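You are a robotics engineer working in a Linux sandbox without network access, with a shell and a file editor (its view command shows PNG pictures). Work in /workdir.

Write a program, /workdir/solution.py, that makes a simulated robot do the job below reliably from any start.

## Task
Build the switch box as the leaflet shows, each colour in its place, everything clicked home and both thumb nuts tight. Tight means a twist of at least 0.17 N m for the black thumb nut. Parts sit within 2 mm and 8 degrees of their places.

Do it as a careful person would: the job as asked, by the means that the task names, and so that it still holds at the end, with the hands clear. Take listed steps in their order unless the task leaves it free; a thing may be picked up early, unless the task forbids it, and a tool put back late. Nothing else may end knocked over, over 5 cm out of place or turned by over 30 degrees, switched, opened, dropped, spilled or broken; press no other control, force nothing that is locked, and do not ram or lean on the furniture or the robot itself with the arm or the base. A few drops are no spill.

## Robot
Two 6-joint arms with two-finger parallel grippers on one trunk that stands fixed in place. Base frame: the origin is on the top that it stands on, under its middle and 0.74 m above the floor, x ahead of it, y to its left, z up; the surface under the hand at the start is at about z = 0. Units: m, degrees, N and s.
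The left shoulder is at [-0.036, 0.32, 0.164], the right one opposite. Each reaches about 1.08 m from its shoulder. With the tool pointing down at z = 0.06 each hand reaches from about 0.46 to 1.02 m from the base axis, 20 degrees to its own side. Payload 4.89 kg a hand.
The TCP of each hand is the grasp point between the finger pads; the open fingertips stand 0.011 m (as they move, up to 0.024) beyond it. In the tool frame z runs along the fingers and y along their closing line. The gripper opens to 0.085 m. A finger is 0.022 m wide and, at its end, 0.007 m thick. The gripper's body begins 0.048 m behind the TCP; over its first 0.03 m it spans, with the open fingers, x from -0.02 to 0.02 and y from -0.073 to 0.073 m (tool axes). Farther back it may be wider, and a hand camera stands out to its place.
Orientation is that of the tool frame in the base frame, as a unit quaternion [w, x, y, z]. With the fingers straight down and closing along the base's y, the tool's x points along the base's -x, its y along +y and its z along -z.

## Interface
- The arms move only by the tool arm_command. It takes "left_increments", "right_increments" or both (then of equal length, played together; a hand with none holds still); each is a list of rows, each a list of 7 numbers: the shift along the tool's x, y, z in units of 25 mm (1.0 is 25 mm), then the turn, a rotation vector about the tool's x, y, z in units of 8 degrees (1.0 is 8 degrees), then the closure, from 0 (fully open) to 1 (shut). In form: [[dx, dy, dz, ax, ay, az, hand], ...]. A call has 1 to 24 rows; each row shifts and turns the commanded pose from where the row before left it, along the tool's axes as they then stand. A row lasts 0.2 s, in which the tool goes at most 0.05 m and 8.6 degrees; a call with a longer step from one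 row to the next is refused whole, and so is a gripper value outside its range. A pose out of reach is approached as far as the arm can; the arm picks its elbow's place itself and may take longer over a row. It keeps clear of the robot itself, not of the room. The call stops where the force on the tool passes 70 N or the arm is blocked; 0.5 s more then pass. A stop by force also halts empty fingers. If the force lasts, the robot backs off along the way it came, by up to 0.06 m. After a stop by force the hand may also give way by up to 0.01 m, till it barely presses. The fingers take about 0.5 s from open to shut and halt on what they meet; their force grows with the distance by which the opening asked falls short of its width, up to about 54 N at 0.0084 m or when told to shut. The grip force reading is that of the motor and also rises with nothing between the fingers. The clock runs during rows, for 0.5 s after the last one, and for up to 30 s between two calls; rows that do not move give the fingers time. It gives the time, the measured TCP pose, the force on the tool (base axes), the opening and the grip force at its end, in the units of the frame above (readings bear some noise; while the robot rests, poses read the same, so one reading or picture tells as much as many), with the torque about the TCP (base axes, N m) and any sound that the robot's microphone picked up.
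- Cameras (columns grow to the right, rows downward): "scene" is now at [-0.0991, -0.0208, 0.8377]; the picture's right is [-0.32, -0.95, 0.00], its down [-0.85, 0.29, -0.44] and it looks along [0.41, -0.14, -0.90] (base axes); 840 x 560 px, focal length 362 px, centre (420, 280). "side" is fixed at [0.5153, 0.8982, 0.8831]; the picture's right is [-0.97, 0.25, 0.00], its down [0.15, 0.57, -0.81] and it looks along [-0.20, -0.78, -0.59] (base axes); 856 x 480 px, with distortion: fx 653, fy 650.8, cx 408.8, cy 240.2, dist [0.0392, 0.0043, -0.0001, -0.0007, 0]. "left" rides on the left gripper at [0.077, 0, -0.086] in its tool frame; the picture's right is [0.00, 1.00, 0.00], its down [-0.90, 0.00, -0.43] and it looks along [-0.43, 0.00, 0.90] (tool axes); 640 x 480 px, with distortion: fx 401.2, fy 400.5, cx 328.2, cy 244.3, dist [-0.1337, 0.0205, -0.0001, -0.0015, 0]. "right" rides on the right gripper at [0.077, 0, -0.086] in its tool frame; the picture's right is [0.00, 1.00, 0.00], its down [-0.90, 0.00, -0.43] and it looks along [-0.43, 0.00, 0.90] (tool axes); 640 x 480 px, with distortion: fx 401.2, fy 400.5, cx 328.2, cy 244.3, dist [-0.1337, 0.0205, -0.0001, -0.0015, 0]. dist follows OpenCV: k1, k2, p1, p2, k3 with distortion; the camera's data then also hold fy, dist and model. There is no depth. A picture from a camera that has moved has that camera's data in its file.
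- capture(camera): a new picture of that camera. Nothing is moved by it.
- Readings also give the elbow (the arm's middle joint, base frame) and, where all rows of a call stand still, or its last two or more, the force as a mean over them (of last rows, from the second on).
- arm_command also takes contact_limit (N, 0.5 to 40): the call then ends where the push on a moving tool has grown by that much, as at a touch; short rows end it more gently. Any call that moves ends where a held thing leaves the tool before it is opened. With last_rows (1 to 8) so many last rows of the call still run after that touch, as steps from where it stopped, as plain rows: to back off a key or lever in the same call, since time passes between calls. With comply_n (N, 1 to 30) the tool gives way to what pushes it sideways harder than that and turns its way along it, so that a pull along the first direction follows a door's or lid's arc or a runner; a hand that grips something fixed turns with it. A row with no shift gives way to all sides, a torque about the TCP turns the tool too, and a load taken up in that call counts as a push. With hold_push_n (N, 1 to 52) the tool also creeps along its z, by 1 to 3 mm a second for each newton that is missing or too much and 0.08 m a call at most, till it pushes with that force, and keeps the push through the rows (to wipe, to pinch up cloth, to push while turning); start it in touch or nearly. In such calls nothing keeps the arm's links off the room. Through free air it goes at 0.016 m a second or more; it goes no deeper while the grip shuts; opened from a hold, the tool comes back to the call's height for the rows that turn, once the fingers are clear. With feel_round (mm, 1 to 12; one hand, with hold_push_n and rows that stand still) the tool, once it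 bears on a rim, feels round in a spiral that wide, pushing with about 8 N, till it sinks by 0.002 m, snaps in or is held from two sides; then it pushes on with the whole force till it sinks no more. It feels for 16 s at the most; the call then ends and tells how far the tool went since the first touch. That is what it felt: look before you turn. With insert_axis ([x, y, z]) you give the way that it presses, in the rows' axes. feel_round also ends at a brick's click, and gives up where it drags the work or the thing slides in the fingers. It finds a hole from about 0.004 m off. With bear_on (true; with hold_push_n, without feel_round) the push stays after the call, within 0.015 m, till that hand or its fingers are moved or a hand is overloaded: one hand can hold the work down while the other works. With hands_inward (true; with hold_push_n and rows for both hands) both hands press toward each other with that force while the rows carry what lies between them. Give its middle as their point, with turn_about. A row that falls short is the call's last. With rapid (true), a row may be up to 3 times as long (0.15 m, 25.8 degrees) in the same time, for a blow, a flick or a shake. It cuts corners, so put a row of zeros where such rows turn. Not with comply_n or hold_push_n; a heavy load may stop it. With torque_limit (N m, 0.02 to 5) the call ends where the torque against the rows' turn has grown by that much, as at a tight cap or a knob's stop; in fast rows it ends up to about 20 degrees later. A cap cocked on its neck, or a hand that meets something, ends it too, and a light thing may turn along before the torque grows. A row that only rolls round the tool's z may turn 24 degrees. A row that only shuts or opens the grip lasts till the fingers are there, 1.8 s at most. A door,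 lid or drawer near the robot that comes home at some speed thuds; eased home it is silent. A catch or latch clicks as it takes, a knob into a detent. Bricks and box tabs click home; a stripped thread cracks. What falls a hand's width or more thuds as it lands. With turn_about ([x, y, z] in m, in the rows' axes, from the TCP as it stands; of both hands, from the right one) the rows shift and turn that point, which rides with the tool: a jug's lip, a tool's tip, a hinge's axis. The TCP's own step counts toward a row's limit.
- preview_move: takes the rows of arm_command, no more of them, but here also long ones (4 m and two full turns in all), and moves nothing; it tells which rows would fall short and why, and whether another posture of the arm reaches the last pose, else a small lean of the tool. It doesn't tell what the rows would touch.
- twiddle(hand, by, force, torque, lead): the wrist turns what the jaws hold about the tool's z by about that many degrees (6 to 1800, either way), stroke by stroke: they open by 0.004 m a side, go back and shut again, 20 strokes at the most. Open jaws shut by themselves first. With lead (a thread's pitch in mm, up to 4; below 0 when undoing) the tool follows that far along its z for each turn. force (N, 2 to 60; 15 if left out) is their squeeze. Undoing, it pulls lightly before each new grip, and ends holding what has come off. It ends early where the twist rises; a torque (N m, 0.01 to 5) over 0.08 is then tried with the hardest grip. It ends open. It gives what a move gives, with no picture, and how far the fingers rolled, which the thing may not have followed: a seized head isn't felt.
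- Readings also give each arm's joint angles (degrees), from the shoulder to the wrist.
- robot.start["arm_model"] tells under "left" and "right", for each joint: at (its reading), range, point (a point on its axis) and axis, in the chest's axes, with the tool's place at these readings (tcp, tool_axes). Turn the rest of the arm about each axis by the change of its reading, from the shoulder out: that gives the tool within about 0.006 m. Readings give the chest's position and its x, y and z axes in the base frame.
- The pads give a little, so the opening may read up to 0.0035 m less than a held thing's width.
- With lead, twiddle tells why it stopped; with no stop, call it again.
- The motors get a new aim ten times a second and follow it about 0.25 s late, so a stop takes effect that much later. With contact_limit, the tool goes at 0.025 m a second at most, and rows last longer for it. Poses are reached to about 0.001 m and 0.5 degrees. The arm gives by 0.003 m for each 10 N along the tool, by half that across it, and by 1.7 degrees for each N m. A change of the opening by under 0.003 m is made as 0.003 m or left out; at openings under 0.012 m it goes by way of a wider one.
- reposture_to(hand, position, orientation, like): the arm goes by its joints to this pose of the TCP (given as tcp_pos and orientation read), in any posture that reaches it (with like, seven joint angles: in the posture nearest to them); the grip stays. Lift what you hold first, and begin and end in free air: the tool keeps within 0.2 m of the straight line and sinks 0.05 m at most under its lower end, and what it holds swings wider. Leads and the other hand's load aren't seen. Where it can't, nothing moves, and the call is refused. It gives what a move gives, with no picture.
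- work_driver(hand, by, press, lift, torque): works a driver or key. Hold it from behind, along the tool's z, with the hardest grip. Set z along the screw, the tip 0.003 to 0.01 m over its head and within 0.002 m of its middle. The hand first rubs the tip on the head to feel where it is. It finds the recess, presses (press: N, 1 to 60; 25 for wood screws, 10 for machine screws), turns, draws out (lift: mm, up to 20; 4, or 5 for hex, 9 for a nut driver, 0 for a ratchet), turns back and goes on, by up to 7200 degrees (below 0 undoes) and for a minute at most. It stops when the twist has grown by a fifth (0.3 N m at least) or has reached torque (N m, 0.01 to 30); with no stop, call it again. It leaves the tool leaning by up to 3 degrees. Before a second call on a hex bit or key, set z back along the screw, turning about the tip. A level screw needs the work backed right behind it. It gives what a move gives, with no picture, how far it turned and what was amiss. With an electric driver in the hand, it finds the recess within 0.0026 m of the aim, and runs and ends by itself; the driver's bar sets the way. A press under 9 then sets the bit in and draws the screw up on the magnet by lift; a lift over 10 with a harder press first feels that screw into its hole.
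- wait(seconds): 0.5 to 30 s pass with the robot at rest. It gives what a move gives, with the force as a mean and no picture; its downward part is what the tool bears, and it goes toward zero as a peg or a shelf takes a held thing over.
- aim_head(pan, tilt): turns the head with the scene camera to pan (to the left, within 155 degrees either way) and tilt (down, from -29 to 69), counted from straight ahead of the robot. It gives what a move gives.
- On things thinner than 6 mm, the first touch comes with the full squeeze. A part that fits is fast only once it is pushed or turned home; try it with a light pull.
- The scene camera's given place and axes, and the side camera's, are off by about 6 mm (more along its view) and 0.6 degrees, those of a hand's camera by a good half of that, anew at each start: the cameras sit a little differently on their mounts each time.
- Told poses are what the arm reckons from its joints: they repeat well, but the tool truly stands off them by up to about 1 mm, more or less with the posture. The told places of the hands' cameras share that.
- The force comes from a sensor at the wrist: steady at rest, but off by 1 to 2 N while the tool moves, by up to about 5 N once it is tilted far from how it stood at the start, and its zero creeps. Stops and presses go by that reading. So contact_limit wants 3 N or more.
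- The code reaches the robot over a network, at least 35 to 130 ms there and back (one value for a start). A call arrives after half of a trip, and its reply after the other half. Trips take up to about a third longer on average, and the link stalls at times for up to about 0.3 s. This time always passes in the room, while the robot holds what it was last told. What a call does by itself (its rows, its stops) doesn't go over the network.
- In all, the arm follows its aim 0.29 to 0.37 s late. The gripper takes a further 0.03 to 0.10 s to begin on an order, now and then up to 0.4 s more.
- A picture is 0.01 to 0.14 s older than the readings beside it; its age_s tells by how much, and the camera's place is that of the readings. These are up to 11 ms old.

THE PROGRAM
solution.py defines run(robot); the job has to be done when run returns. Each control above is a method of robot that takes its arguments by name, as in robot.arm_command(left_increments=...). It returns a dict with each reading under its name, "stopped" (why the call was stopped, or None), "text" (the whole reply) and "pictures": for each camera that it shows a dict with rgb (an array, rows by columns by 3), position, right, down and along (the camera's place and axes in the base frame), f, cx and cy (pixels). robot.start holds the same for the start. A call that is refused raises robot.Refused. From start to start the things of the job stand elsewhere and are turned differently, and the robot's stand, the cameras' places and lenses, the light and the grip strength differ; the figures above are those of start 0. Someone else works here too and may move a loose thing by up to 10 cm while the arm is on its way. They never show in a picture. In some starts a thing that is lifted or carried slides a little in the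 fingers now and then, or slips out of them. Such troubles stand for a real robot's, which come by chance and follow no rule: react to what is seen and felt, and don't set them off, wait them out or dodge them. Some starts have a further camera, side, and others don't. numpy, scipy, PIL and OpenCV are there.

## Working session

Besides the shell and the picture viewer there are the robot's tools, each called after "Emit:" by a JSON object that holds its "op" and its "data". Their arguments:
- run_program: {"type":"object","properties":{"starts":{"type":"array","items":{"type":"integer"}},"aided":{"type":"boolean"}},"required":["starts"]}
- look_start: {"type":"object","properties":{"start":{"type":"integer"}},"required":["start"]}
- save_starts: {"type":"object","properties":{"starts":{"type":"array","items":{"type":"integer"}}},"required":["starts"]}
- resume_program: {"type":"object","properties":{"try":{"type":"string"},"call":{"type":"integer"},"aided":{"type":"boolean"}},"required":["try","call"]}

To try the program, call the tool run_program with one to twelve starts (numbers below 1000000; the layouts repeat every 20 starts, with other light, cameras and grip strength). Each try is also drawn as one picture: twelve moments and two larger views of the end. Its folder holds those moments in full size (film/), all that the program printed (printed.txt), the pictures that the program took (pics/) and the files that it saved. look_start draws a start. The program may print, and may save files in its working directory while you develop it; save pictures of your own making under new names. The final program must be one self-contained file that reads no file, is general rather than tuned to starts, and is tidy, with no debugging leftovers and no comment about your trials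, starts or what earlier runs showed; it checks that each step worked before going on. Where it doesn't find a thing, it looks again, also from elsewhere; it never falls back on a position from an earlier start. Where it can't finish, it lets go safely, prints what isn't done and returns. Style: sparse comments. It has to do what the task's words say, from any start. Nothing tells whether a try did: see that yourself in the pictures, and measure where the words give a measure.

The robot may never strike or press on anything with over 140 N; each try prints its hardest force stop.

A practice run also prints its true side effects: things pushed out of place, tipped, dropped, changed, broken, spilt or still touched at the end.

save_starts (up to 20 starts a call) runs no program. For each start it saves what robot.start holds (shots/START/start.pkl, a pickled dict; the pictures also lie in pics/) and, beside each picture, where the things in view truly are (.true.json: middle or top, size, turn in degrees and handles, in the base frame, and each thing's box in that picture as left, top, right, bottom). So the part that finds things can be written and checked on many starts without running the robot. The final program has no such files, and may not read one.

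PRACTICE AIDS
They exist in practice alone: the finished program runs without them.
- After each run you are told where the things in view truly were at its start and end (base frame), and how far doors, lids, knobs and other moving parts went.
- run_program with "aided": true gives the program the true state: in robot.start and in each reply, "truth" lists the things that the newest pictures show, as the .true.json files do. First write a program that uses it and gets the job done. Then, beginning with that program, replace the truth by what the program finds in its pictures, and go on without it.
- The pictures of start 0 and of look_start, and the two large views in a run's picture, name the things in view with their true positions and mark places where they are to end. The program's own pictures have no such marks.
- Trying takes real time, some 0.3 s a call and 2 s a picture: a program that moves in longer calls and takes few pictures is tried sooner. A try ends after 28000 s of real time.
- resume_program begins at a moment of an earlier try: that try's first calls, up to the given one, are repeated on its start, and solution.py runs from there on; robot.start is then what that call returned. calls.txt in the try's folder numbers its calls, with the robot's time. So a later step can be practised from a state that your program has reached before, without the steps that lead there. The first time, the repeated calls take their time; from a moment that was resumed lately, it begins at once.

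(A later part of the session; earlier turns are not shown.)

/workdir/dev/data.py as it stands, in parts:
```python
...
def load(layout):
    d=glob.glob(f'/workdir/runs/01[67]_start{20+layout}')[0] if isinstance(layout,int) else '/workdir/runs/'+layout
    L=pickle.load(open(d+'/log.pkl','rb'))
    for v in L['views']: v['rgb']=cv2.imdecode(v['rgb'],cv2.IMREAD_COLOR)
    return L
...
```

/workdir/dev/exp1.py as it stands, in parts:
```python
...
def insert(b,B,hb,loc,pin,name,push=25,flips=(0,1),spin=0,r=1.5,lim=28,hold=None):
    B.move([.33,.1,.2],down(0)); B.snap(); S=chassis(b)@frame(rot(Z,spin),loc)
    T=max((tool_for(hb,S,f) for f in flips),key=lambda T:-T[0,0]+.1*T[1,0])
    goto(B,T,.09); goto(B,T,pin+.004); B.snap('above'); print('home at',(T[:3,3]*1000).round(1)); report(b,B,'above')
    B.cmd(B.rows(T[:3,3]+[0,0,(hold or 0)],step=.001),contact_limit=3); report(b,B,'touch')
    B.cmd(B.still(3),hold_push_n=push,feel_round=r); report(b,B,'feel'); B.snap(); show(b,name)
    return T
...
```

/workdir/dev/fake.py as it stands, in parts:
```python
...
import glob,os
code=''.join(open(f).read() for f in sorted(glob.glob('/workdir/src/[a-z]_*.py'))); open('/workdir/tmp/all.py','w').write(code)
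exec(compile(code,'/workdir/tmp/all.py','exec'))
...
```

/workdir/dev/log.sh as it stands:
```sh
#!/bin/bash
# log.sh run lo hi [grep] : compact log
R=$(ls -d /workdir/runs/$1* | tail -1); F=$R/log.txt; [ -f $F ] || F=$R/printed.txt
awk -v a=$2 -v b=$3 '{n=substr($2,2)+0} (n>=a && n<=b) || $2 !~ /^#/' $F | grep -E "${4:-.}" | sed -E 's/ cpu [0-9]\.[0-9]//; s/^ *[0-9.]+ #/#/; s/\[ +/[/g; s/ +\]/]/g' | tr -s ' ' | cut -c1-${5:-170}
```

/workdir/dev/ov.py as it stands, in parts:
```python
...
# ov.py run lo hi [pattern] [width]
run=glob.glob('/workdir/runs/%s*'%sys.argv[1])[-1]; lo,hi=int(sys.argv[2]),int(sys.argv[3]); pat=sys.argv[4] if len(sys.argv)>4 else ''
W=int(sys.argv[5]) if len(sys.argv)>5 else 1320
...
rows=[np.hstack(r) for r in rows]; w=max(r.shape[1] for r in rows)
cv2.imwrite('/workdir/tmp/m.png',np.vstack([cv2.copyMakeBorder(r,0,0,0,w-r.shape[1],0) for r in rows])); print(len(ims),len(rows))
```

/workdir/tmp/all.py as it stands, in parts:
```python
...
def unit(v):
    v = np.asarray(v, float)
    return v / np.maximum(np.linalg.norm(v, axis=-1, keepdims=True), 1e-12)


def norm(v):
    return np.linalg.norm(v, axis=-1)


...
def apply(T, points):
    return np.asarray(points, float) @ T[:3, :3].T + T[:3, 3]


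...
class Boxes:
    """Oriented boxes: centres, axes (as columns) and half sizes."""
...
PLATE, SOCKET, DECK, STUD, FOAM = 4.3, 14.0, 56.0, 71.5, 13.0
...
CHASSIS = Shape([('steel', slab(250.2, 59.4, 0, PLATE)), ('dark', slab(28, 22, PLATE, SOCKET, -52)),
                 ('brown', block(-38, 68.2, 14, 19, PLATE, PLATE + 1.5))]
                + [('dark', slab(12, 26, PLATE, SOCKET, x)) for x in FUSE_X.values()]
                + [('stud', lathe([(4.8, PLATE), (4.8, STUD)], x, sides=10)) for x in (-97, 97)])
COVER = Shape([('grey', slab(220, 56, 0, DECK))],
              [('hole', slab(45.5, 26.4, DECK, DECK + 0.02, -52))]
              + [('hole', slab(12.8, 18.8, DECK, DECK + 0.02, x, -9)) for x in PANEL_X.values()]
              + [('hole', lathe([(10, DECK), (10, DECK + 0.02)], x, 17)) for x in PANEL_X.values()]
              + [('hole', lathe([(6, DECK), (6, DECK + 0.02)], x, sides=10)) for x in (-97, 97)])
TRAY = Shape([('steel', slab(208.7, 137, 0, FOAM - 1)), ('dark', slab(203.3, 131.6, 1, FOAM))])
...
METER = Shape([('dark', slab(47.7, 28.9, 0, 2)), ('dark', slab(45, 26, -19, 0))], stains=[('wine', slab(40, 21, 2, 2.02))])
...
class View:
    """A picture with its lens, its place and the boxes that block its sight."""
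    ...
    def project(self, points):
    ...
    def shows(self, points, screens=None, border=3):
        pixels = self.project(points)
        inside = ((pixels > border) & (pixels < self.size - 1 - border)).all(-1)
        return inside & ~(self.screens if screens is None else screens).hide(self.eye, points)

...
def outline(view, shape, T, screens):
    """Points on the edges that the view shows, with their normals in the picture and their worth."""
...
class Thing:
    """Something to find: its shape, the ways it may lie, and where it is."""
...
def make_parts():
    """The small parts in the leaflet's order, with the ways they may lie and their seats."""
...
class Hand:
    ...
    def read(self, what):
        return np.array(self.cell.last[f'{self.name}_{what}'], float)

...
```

```bash
cd /workdir; c() { sed -E 's/^#[0-9]+ //; s/ side / /; s/^left //; s/F \[[-0-9. ]* ([-0-9.]+)\]/F\1/; s/! heard: //; s/ -> / /' | paste -sd'|' | sed 's/|=====/\n/g'; }; dev/log.sh 021_start22 0 9999 "=====|peck|left [-0-9]|bear|TRUE|TROUBLE|twist|!|None|False" | grep -v -E "suits|take_stock|screw_down" | c | cut -c1-700; echo; dev/log.sh 021_start24 0 9999 "=====|gauge|left [-0-9]|bear|TRUE|TROUBLE|!" | c | cut -c1-1100; echo;  dev/log.sh 021_start27 0 9999 "=====|left [-0-9]|bear|TRUE|TROUBLE|!" | c | cut -c1-700
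```

```text
===== blue fuse [370. -292. 2.]|gauge left 1 merit 0.35 change [-0.54 0.03 -0.53 -0.2 -0.57 0.15] w 5.3|gauge left 1 merit 0.24 change [0.44 0.02 -0.74 -0.11 1.99 0.08] w 4.8|look right None|gauge left 1 merit 0.15 change [0. 0. 0. 0. 0. 0.] w 4.8|7.80 [-0.51 -0.54] F0.7|yields left False|7.50 [-0.41 -0.24] F0.6|yields left False|7.00 [-0.01 0.66] F-0.9|yields left True|snap|bear 5.9:20 2.6:20*|TRUE [0. 0. 0.1] 0.0 2
 red fuse [362. 131. 2.]|gauge left 1 merit 0.62 change [-0.08 -0.02 -0.19 -0.04 -0.51 -0.05] w 18.4|gauge left 2 merit 0.64 change [-0.07 -0.01 0.15 0.01 0.01 0.13] w 18.4|6.11 [0.42 0.22] F-0.4|snap|bear 5.5:16 4.3:24 1.2:23*|TRUE [0. 0. 0.1] 0.0 1
 yellow fuse [137. -111. 2.]|gauge left 1 merit 0.30 change [-0.35 -0.01 -0.57 -0.13 -1.24 0.07] w 18.4|gauge left 2 merit 0.53 change [-0.32 -0.02 0.21 0.12 0.21 0.] w 18.4|6.50 [0.07 -0.32] F-0.3|snap|bear 6.7:19 5.0:26 3.5:28 1.3:28*|TRUE [0. 0. 0.1] 0.0 1
 brown fuse [372. 8. 2.]|gauge left 1 merit 0.45 change [0.49 -0.26 -0.32 1.03 0.38 -0.63] w 5.3|gauge left 1 merit 0.38 change [0.15 0. -0.09 0.1 0.47 0.] w 5.3|look right None|gauge left 1 merit 0.40 change [0.03 -0.02 -0.06 0.14 0.2 -0.07] w 5.3|7.27 [-0.06 -0.07] F0.4|yields left True|bear 7.3:22 5.3:27 4.9:30 4.5:33|snap|bear 5.3:3 4.9:14 4.4:22 2.0:26*|0.32 [-0.37 -0.9] F0.6|TRUE [0. 1. 0.1] 0.0 1
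 relay [437. -28. 8.]|gauge left 1 merit 0.76 change [0.1 -0.03 -0.09 -0.42 0.11 -0.15] w 22.4|gauge left 2 merit 0.69 change [-0.03 -0.02 0.02 -0.03 -0.88 0.12] w 22.4|6.68 [0.03 0.01] F-0.9|snap|bear 6.2:18 3.9:22 1.9:25*|TRUE [0. 0. 0.3] 0.0 0
 cover [301. 462. 28.]|gauge left 1 merit 0.68 change [-0.6 -0.08 -0.06 0.34 -0.1 0.16] w 55.9|gauge left 1 merit 0.63 change [-0.02 -0.03 0. 0.01 0.01 -0.] w 55.9|gauge left 2 merit 0.75 change [0.63 -0.11 0.82 -0.36 -0.03 -0.02] w 55.9|13.23 [0.19 -0.3] F0.7|9.33 [-0.21 0.39] F0.|9.33 [-0.21 0.39] F0.|2.73 [-0.51 0.29] F0.6
 cover [304. 142. 35.]|gauge left 1 merit 0.67 change [-0.01 -0.18 0.18 0.8 0.01 0.14] w 55.9|gauge left 1 merit 0.61 change [-0. -0.05 0. -0.02 0.02 0.] w 55.9|gauge left 2 merit 0.73 change [-0.26 0.72 0.61 -0.62 0.06 0.11] w 55.9|9.56 [0.32 0.15] F-0.6|9.56 [0.32 0.15] F-0.6|0.66 [0.12 0.25] F0.4|TRUE [0. 0. 0.7] 0.0 0
 first nut [222. -110. 8.]|gauge left 1 merit 0.81 change [-0.24 -0.01 0.06 0.01 0.33 0.] w 24.8|gauge left 1 merit 0.73 change [-0.13 0. 0.19 -0.05 0.07 0.] w 24.8|gauge left 2 merit 0.61 change [0.56 -0.03 -0.74 0.11 -0.11 -0.] w 24.8|7.35 [0.23 -0.22] F0.6|7.35 [0.23 -0.22] F0.6|4.75 [0.13 0.08] F5.7|! fingers rolled: 900.0|! fingers rolled: 900.0|! the twist at the wrist rose to the torque asked for fingers rolled: 367.0|twist 0.000 F0.5 j6 -3 z 92.00|bear 3.0:10 2.9:21 2.8:24|twist 0.070 F23.4 j6 -11 z 91.70|twist 0.097 F24. j6 -19 z 91.50|twist 0.127 F19.5 j6 -27 z 91.40|twist 0.120 F21.5 j6 -35 z 91.20|twist 0.173 F17.8 j6 -43 z 90.90|twist 0.190 F20.4 j6 -51 z 90.60|twist 0.163 F20.1
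 second nut [178. 52. 8.]|7.10 [-0.25 -0.02] F-0.5|7.10 [-0.25 -0.02] F-0.5|4.70 [-0.04 0.27] F5.2|! fingers rolled: 900.0|! fingers rolled: 900.0|! the twist at the wrist rose to the torque asked for fingers rolled: 332.0|twist 0.003 F-0.9 j6 11 z 92.50|bear 3.0:7 2.9:17 2.9:26|twist 0.063 F24.8 j6 18 z 92.30|twist 0.110 F20.5 j6 26 z 92.20|twist 0.127 F22.5 j6 34 z 91.90|twist 0.103 F22.3 j6 42 z 91.70|twist 0.177 F21.2 j6 50 z 91.50|twist 0.210 F21.8 j6 58 z 91.20|twist 0.207 F19.4 j6 66 z 90.80|twist 0.230 F16.3 j6 74 z 90.30|twist 0.110 F17.3 j6 82 z 89.40|twist 0.040 F15.2 j6 90 z 88.80|twist 0.197 F11. j6 98 z 88.30|twist 0.210 F9.2 j6 106 z 87.90|twist 0.200 F11.6 j6 114 z 87.30|twis
 meter [309. -44. 24.]|15.83 [-0.28 -0.25] F-0.2|bear 6.9:-0 2.4:-1 0.2:-0 0.2:0 0.0:2|snap|bear 6.6:-0 4.6:4 4.4:10 3.9:19 3.1:26*|1.23 [-0.65 0.07] F0.|TRUE [0. 0. 3.2] 0.0 0
 red rocker [133. -185. 7.]|gauge left 1 merit 0.52 change [0.07 0.01 0.99 0.63 2.77 0.01] w 18.4|gauge left 2 merit 0.61 change [-0.26 -0.02 0.27 0.29 -1.42 -0.14] w 18.4|13.19 [-0.29 0.58] F-0.6|10.49 [-0.09 -0.32] F-0.3|bear 1.8:0 -0.2:-1|snap|bear 5.5:0 2.1:1 1.9:4 1.6:14 1.6:22 0.4:28*|-0.70 [0.41 0.33] F1.2|TRUE [0. -0. 1.1] 0.0 0
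 green rocker [409. 175. 7.]|gauge left 1 merit 0.58 change [-0.32 0.07 0.37 0.02 0.19 -0.25] w 20.7|gauge left 1 merit 0.55 change [-0.2 0.02 0.28 -0.23 0.17 -0.02] w 20.7|gauge left 2 merit 0.37 change [0.51 0.13 -0.61 0.61 0.32 0.] w 20.7|10.00 [0.15 0.15] F0.6|bear 1.3:1 0.4:1 -0.5:0|snap|bear 6.1:0 3.0:3 2.7:12 2.4:20 1.3:29*|-0.05 [-0.02 0.2] F2.8|TRUE [0. -0. 1.1] 1.0 0
 yellow rocker [68. 61. 7.]|meeting right yellow rocker None|hand_over right yellow rocker False|put_down right None|gauge left 1 merit 0.60 change [0.03 0.01 0.41 0.32 0.01 -0.17] w 20.7|gauge left 1 merit 0.56 change [-0.18 0.04 0.23 0.14 0.69 -0.18] w 20.7|gauge left 2 merit 0.43 change [0.53 0.02 -0.63 -0.23 0.86 -0.15] w 20.7|12.69 [0.39 0.05] F0.5|10.39 [0.19 0.15] F0.5|bear 1.2:0 -0.0:0|snap|bear 5.7:0 2.6:4 2.4:8 2.1:19 1.1:28*|-0.29 [0.59 -0.15] F2.3|TRUE [0. -0. 1.1] 0.0 0
 blue rocker [434. 236. 7.]|gauge left 1 merit 0.68 change [-0.44 -0.04 0.3 0.09 -1.02 -0.2] w 18.4|gauge left 2 merit 0.48 change [-0.25 0.02 0.35 0.03 0.13 -0.14] w 18.4|10.42 [-0.1 -0.03] F-0.7|bear 1.4:-0 -0.3:-0|snap|bear 5.4:-1 2.3:2 1.9:7 1.7:15 0.6:22*|-0.85 [-0.34 -0.03] F1.5|TRUE [0. -0. 1.1] 0.0 0
 red lamp [456. 182. 6.]|gauge left 1 merit 0.42 change [0.34 0. -0.21 0.22 0.19 0.] w 10.9|gauge left 1 merit 0.44 change [0.17 0. -0.2 -0.05 -0. 0.] w 10.9|gauge left 2 merit 0.45 change [0.1 -0.01 -0.12 -0.14 -0.62 -0.] w 10.9|13.12 [-0.37 -0.07] F0.5|snap|bear 10.9:1 6.8:1 3.1:0 2.8:9 2.6:20 1.4:27*|TRUE [0. 0. 0.5] 265.0 0
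 green lamp [180. 149. 6.]|gauge left 1 merit 0.42 change [-0.15 0.11 -0.39 -0.31 0.64 0.] w 10.4|gauge left 1 merit 0.34 change [0.11 -0.08 -0.25 0.39 0.15 -0.01] w 10.4|gauge left 2 merit 0.38 change [-0.74 -0.18 1.05 0.36 -0.2 -0.] w 10.4|13.21 [0.46 -0.17] F0.6|snap|bear 10.7:1 7.0:1 2.7:1 2.2:6 2.4:18 1.4:27*|TRUE [0. 0. 0.5] 193.0 0
 yellow lamp [198. -257. 6.]|gauge left 1 merit 0.51 change [0.64 0.01 -1.05 0.01 1.57 -0.14] w 10.0|gauge left 2 merit 0.43 change [-0.47 -0.02 0.57 -0.02 -0.57 0.2] w 10.0|13.52 [-0.13 -0.17] F-0.1|snap|bear 10.9:-1 7.3:-0 3.1:-1 2.6:4 1.4:9*|TRUE [0. 0. 0.5] 2.0 0
 blue lamp [227. 154. 6.]|gauge left 1 merit 0.43 change [0.63 0.13 -1.2 -0.76 -0.28 0.] w 10.4|gauge left 1 merit 0.34 change [0.06 -0.09 0.03 1.02 0.23 -0.] w 10.4|gauge left 2 merit 0.40 change [-0.7 -0. 1.1 0.51 0.34 -0.] w 10.4|13.27 [0.39 0.34] F0.7|snap|bear 11.1:1 7.0:0 3.3:1 3.1:8 2.1:18*

===== blue fuse [258. 24. 2.]|gauge right 1 merit 0.58 change [0.42 0.03 -0.23 -0.04 -0.53 0.66] w 18.3|gauge right 2 merit 0.57 change [0.12 -0.04 -0.29 -0.19 0.69 0.04] w 18.3|gauge left 1 merit 0.13 change [0. 0. 0. 0. 0. 0.] w 4.9|gauge left 1 merit 0.26 change [-0.32 -0. -0.42 0. 0.67 0.01] w 4.9|gauge left 1 merit 0.40 change [0.08 0.02 -0.15 -0.06 0.04 0.05] w 4.9|6.45 [0.15 -0.24] F0.7|yields left True|snap|bear 5.1:20 2.1:22*|TRUE [-0.2 -0.1 0.1] 0.0 1
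 red fuse [471. -44. 2.]|gauge left 1 merit 0.66 change [0.1 -0.02 -0.04 0.06 0.58 0.01] w 18.3|gauge left 2 merit 0.65 change [-0.01 0. 0.08 0.14 0.57 0.04] w 18.3|gauge right 1 merit 0.42 change [0.16 0.1 -0.94 -0.14 0.56 0.17] w 5.2|gauge right 1 merit 0.34 change [0.05 0.01 -0.14 -0.05 0.34 0.04] w 5.2|gauge right 2 merit 0.12 change [0. 0. 0. 0. 0. 0.] w 5.2|7.52 [-0.01 0.08] F0.7|bear 7.6:21 5.7:27 5.3:32 5.3:33|bear 5.2:2 4.7:11 4.4:18 4.1:28 4.0:37 3.9:47 3.9:51 3.8:54|2.65 [-0.25 -0.16] F2.
 red fuse [225. 131. 21.]|gauge right 1 merit 0.25 change [0.12 -0.01 -0.13 0.08 0.14 -0.06] w 5.2
 red fuse [224. 131. 21.]|gauge right 1 merit 0.25 change [0.17 0. -0.15 -0.03 0.27 0.03] w 5.2

===== blue fuse [525. -199. 2.]|gauge left 1 merit 0.32 change [0.54 0.02 -0.95 -0. -0.26 -0.04] w 5.3|gauge left 1 merit 0.31 change [0.09 0.01 -0.13 -0.02 0.56 0.01] w 5.3|gauge left 2 merit 0.24 change [-0.49 -0.08 0.81 -1.81 0.11 1.08] w 5.3|6.62 [-0.08 0.14] F-0.1|yields left True|snap|bear 5.7:20 4.6:28 1.1:28*|TRUE [-0.2 0.1 0.1] 0.0 2
 red fuse [236. -247. 2.]|gauge left 1 merit 0.54 change [0.02 0.01 0.3 0.07 -0.97 -0.05] w 19.2|put_down left None|gauge left 1 merit 0.70 change [-0.03 0.01 -0.22 0.08 0.43 0.22] w 18.4|gauge left 2 merit 0.69 change [0.16 0.01 -0.31 0.07 -0.98 -0.03] w 18.4|5.66 [0.21 -0.38] F-0.2|snap|bear 5.4:17 4.0:24 1.4:25*|TRUE [-0.9 -0.7 0.1] 0.0 1
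 yellow fuse [443. 128. 2.]|gauge left 1 merit 0.35 change [0.13 -0.03 -0.22 0.06 -0.24 -0.08] w 5.3|gauge left 1 merit 0.32 change [-0.4 -0.11 0.79 0.22 0.14 -0.27] w 5.3|gauge left 2 merit 0.27 change [0.17 0.06 -0.25 0.07 0.09 -0.17] w 5.3|6.23 [-0.2 -0.07] F0.1|yields left True|snap|bear 5.3:21 1.9:24*|TRUE [-0.4 -0.8 0.1] 0.0 2
 brown fuse [454. -5. 2.]|gauge left 1 merit 0.41 change [0.54 0. 0.11 -0.01 0.26 0.02] w 5.3|gauge left 1 merit 0.39 change [0.12 -0.02 -0.01 0.08 0.62 -0.03] w 5.3|gauge left 2 merit 0.28 change [-0.31 0.1 0.42 1.43 0.18 0.24] w 5.3|6.41 [0.16 -0.14] F0.7|yields left True|bear 5.6:24 4.4:30 4.2:33|bear 5.0:4 4.6:15 4.3:24 4.1:36 3.8:48 3.6:54|2.76 [0.01 0.51] F4.1
 brown fuse [191. 172. 20.]
 brown fuse [189. 171. 21.]|look left None cpu 11.1|7.39 [0.16 -0.36] F0.7|bear 8.0:21 6.2:27 6.0:30 6.0:33|bear 5.5:0 5.1:7 5.0:16 4.9:23 4.9:33 4.8:41 4.6:51 4.7:53|3.21 [-0.38 0.4] F0.5
```

View /workdir/runs/021_start22/film.png

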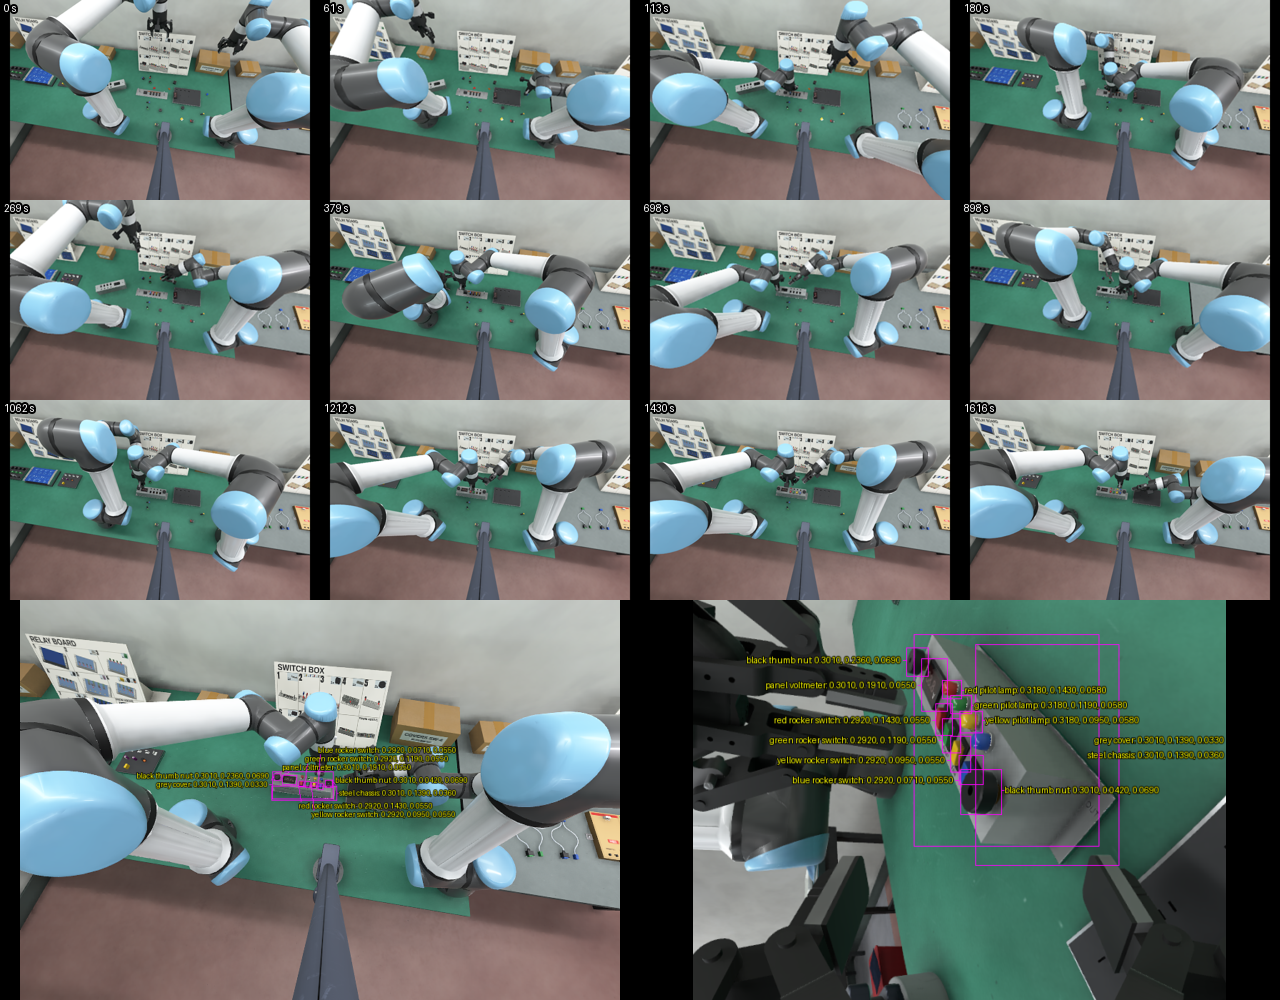

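```bash
cd /workdir; cat > dev/shots.py <<'E'
import pickle,glob,cv2,numpy as np,sys
code=''.join(open(f).read() for f in sorted(glob.glob('/workdir/src/[a-z]_*.py'))); open('/workdir/tmp/all.py','w').write(code)
exec(compile(code,'/workdir/tmp/all.py','exec'))
np.set_printoptions(suppress=True,precision=2,linewidth=200)
def records(f):
    with open(f,'rb') as h:
        while True:
            try: yield pickle.load(h)
            except EOFError: return
def rundir(run): return sorted(glob.glob('/workdir/runs/%s*'%run))[-1]
def shots(run,lo=0,hi=99999):
    out=[]
    for r in records(rundir(run)+'/shots.pkl'):
        if lo<=r['call']<=hi:
            v=View.__new__(View); v.__dict__.update(r['view']); v.screens=Boxes(**r['view']['screens']); v.rgb=cv2.imdecode(r['png'],1); v.call=r['call']; v.hand=r['hand']
            v.things=[Thing('chassis',CHASSIS),Thing('cover',COVER,seat=(0,0,PLATE)),Thing('tray',TRAY)]+make_parts()
            for t,(T,g,p) in zip(v.things,r['things']):
                t.T,t.grip,t.placed=T,g,p
                for h in r['hands']:
                    if h[4]==t.name: t.T=h[0]@g
            v.hands=r['hands']; v.by={t.name:t for t in v.things}; out.append(v)
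    return out
def crop(v,p,mm=30,size=330,draw=(),gain=1.0):
    c=v.project(p); r=mm*.401/norm(v.eye-p); sc=size/2/r
    up=v.project(p+.001*Z)-c; a=np.arctan2(up[0],-up[1]) if abs(unit(v.eye-p)[2])<.9 else 0
    R=np.array([[np.cos(a),np.sin(a)],[-np.sin(a),np.cos(a)]])*sc; M=np.c_[R,size/2-R@c]
    im=cv2.warpAffine(v.rgb,M,(size,size),flags=cv2.INTER_CUBIC); im=np.clip(255*(im*(gain*120/v.mat[1])/255)**.8,0,255).astype(np.uint8)
    for shape,T in draw:
        q,_,w=outline(v,shape,T,v.screens)
        for x in (v.project(apply(T,q))@R.T+M[:,2])*16: cv2.circle(im,(int(x[0]),int(x[1])),9,(255,0,255),-1,cv2.LINE_AA,4)
    cv2.putText(im,'%d %s'%(v.call,v.hand),(2,13),0,.5,(255,255,0),1); return im
def save(ims,cols=4):
    ims=list(ims)
    while len(ims)%cols: ims.append(ims[0]*0)
    cv2.imwrite('/workdir/tmp/m.png',np.vstack([np.hstack(ims[i:i+cols]) for i in range(0,len(ims),cols)])[...,::-1])
E
cat > /tmp/t.py <<'E'
import sys; sys.path.insert(0,'dev')
from shots import *
ims=[]
V=[v for v in shots('021_start22',660) if v.by['meter'].placed and v.shows(v.by['meter'].centre+.01*Z) and unit(v.eye-v.by['meter'].centre)[2]<.6 and norm(v.eye-v.by['meter'].centre)<.26]
for v in V[:4]: ims.append(crop(v,v.by['meter'].T[:3,3],35,draw=[(METER,v.by['meter'].T)][:len(ims)%2]))
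for run,lo,hi,name in (('021_start24',105,135,'red fuse'),('021_start27',195,260,'brown fuse')):
    k=0
    for v in shots(run,lo,hi):
        p=(v.by['chassis'].T@v.by[name].seat)[:3,3]+.008*Z
        if k<4 and norm(v.eye-p)<.26 and (v.by[name].grip is None or k<1 and unit(v.eye-p)[2]<.7): ims.append(crop(v,p,22)); k+=1
    while len(ims)%4: ims.append(ims[0]*0)
save(ims)
E
python3 /tmp/t.py; dev/log.sh 021_start24 95 135 "regis|left|confirm|spot" | tail -n 9; dev/log.sh 021_start27 190 240 "confirm"; dev/log.sh 021_start22 300 420 "confirm|regis"|head -12
```

```text
#95 register 0.75 [0.01 -1.12 0.43 -0.2 -0.02 0.4]
#99 register 0.78 [-0.28 0.04 0.02 0.06 0.14 -0.05]
#99 register 0.85 [0.24 0.22 -0.16 0.43 0.05 -0.05]
#103 left 7.52 side [-0.01 0.08] F [-0.4 0.2 0.7]
#123 left 2.65 side [-0.25 -0.16] F [0.2 0.8 2.]
#126 spot rfuse 0.52
#129 confirm True merit 0.62 0.49 change [0.2 0.1 0.2] at [224.3 130.7 20.6] low 11.3 up [0.02 -0. 1.]
#194 confirm True merit 0.80 0.62 change [-0.1 -0.1 -0.] at [454.5 -4.7 2.2] low 0.0 up [1. -0. 0.05]
#303 confirm True merit 0.56 0.71 change [-0.5 -0.1 2.6] at [304.5 140.9 35.7] low 7.7 up [-0. -0. 1.]
#313 register 0.69 [1.06 0.37 0.65 0.09 0.11 0.44]
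#320 register 0.59 [-0.03 0.64 -0.86 0.07 0.08 0.05]
#320 register 0.56 [0.62 0.97 -0.24 -0.1 -0.07 0.19]
#332 confirm True merit 0.63 0.65 change [0.3 -0.1 -0.] at [222.3 -110. 8.] low -0.0 up [0. 0. 1.]
#342 register 0.86 [0.03 -0.93 1.16 -0.03 -0.02 0.17]
#346 register 0.86 [-0.18 0.04 -0.15 0.02 0.05 0.01]
#346 register 0.82 [0.63 0.78 -0.1 -0.19 -0.1 -0.1]
#353 register 0.87 [0.05 -0.2 -0.18 0.01 0.01 -0.]
#356 register 0.86 [0. -0.89 0.21 -0.01 0.01 0.35]
#359 register 0.86 [-0.28 -0.51 -0.17 -0.02 -0.01 0.21]
#362 register 0.87 [0. -0.57 0.17 0.02 0.06 0.2]
```

```bash
cd /workdir && ls && wc -l src/*.py dev/*.py && ls runs | tail -20
```

```text
__pycache__
dev
pics
runs
shots
solution.py
src
start0
tmp
   180 src/a_core.py
   109 src/b_kin.py
   100 src/c_shapes.py
   164 src/d_view.py
   242 src/e_find.py
   278 src/f_hand.py
   206 src/g_bench.py
   234 src/h_grasp.py
   345 src/i_job.py
    43 dev/ba.py
    42 dev/base0.py
    61 dev/base1.py
    36 dev/cam.py
    32 dev/close0.py
    97 dev/data.py
    81 dev/exp1.py
    68 dev/fake.py
    16 dev/lay.py
    16 dev/meas.py
    20 dev/mont.py
    11 dev/ov.py
    35 dev/shots.py
     6 dev/sub.py
    28 dev/survey0.py
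    18 dev/t_big.py
    34 dev/t_cal.py
    11 dev/t_chart.py
    37 dev/t_col.py
    11 dev/t_col2.py
    31 dev/t_find.py
    16 dev/t_fing.py
    15 dev/t_grip.py
    11 dev/t_kin.py
    13 dev/t_large.py
    25 dev/t_noise.py
     9 dev/t_noise2.py
    12 dev/t_nut.py
    20 dev/t_parts.py
    14 dev/t_pole.py
    12 dev/t_room.py
    12 dev/t_see.py
    12 dev/t_tray.py
    35 dev/t_tune.py
   127 dev/trace.py
    20 dev/why.py
    18 dev/x_map.py
  2963 total
016_start29
017_start30
017_start31
017_start32
017_start33
017_start34
017_start35
017_start36
017_start37
017_start38
017_start39
018_start22
018_start23
019_start22
019_start24
020_start22
020_start23
021_start22
021_start24
021_start27
```

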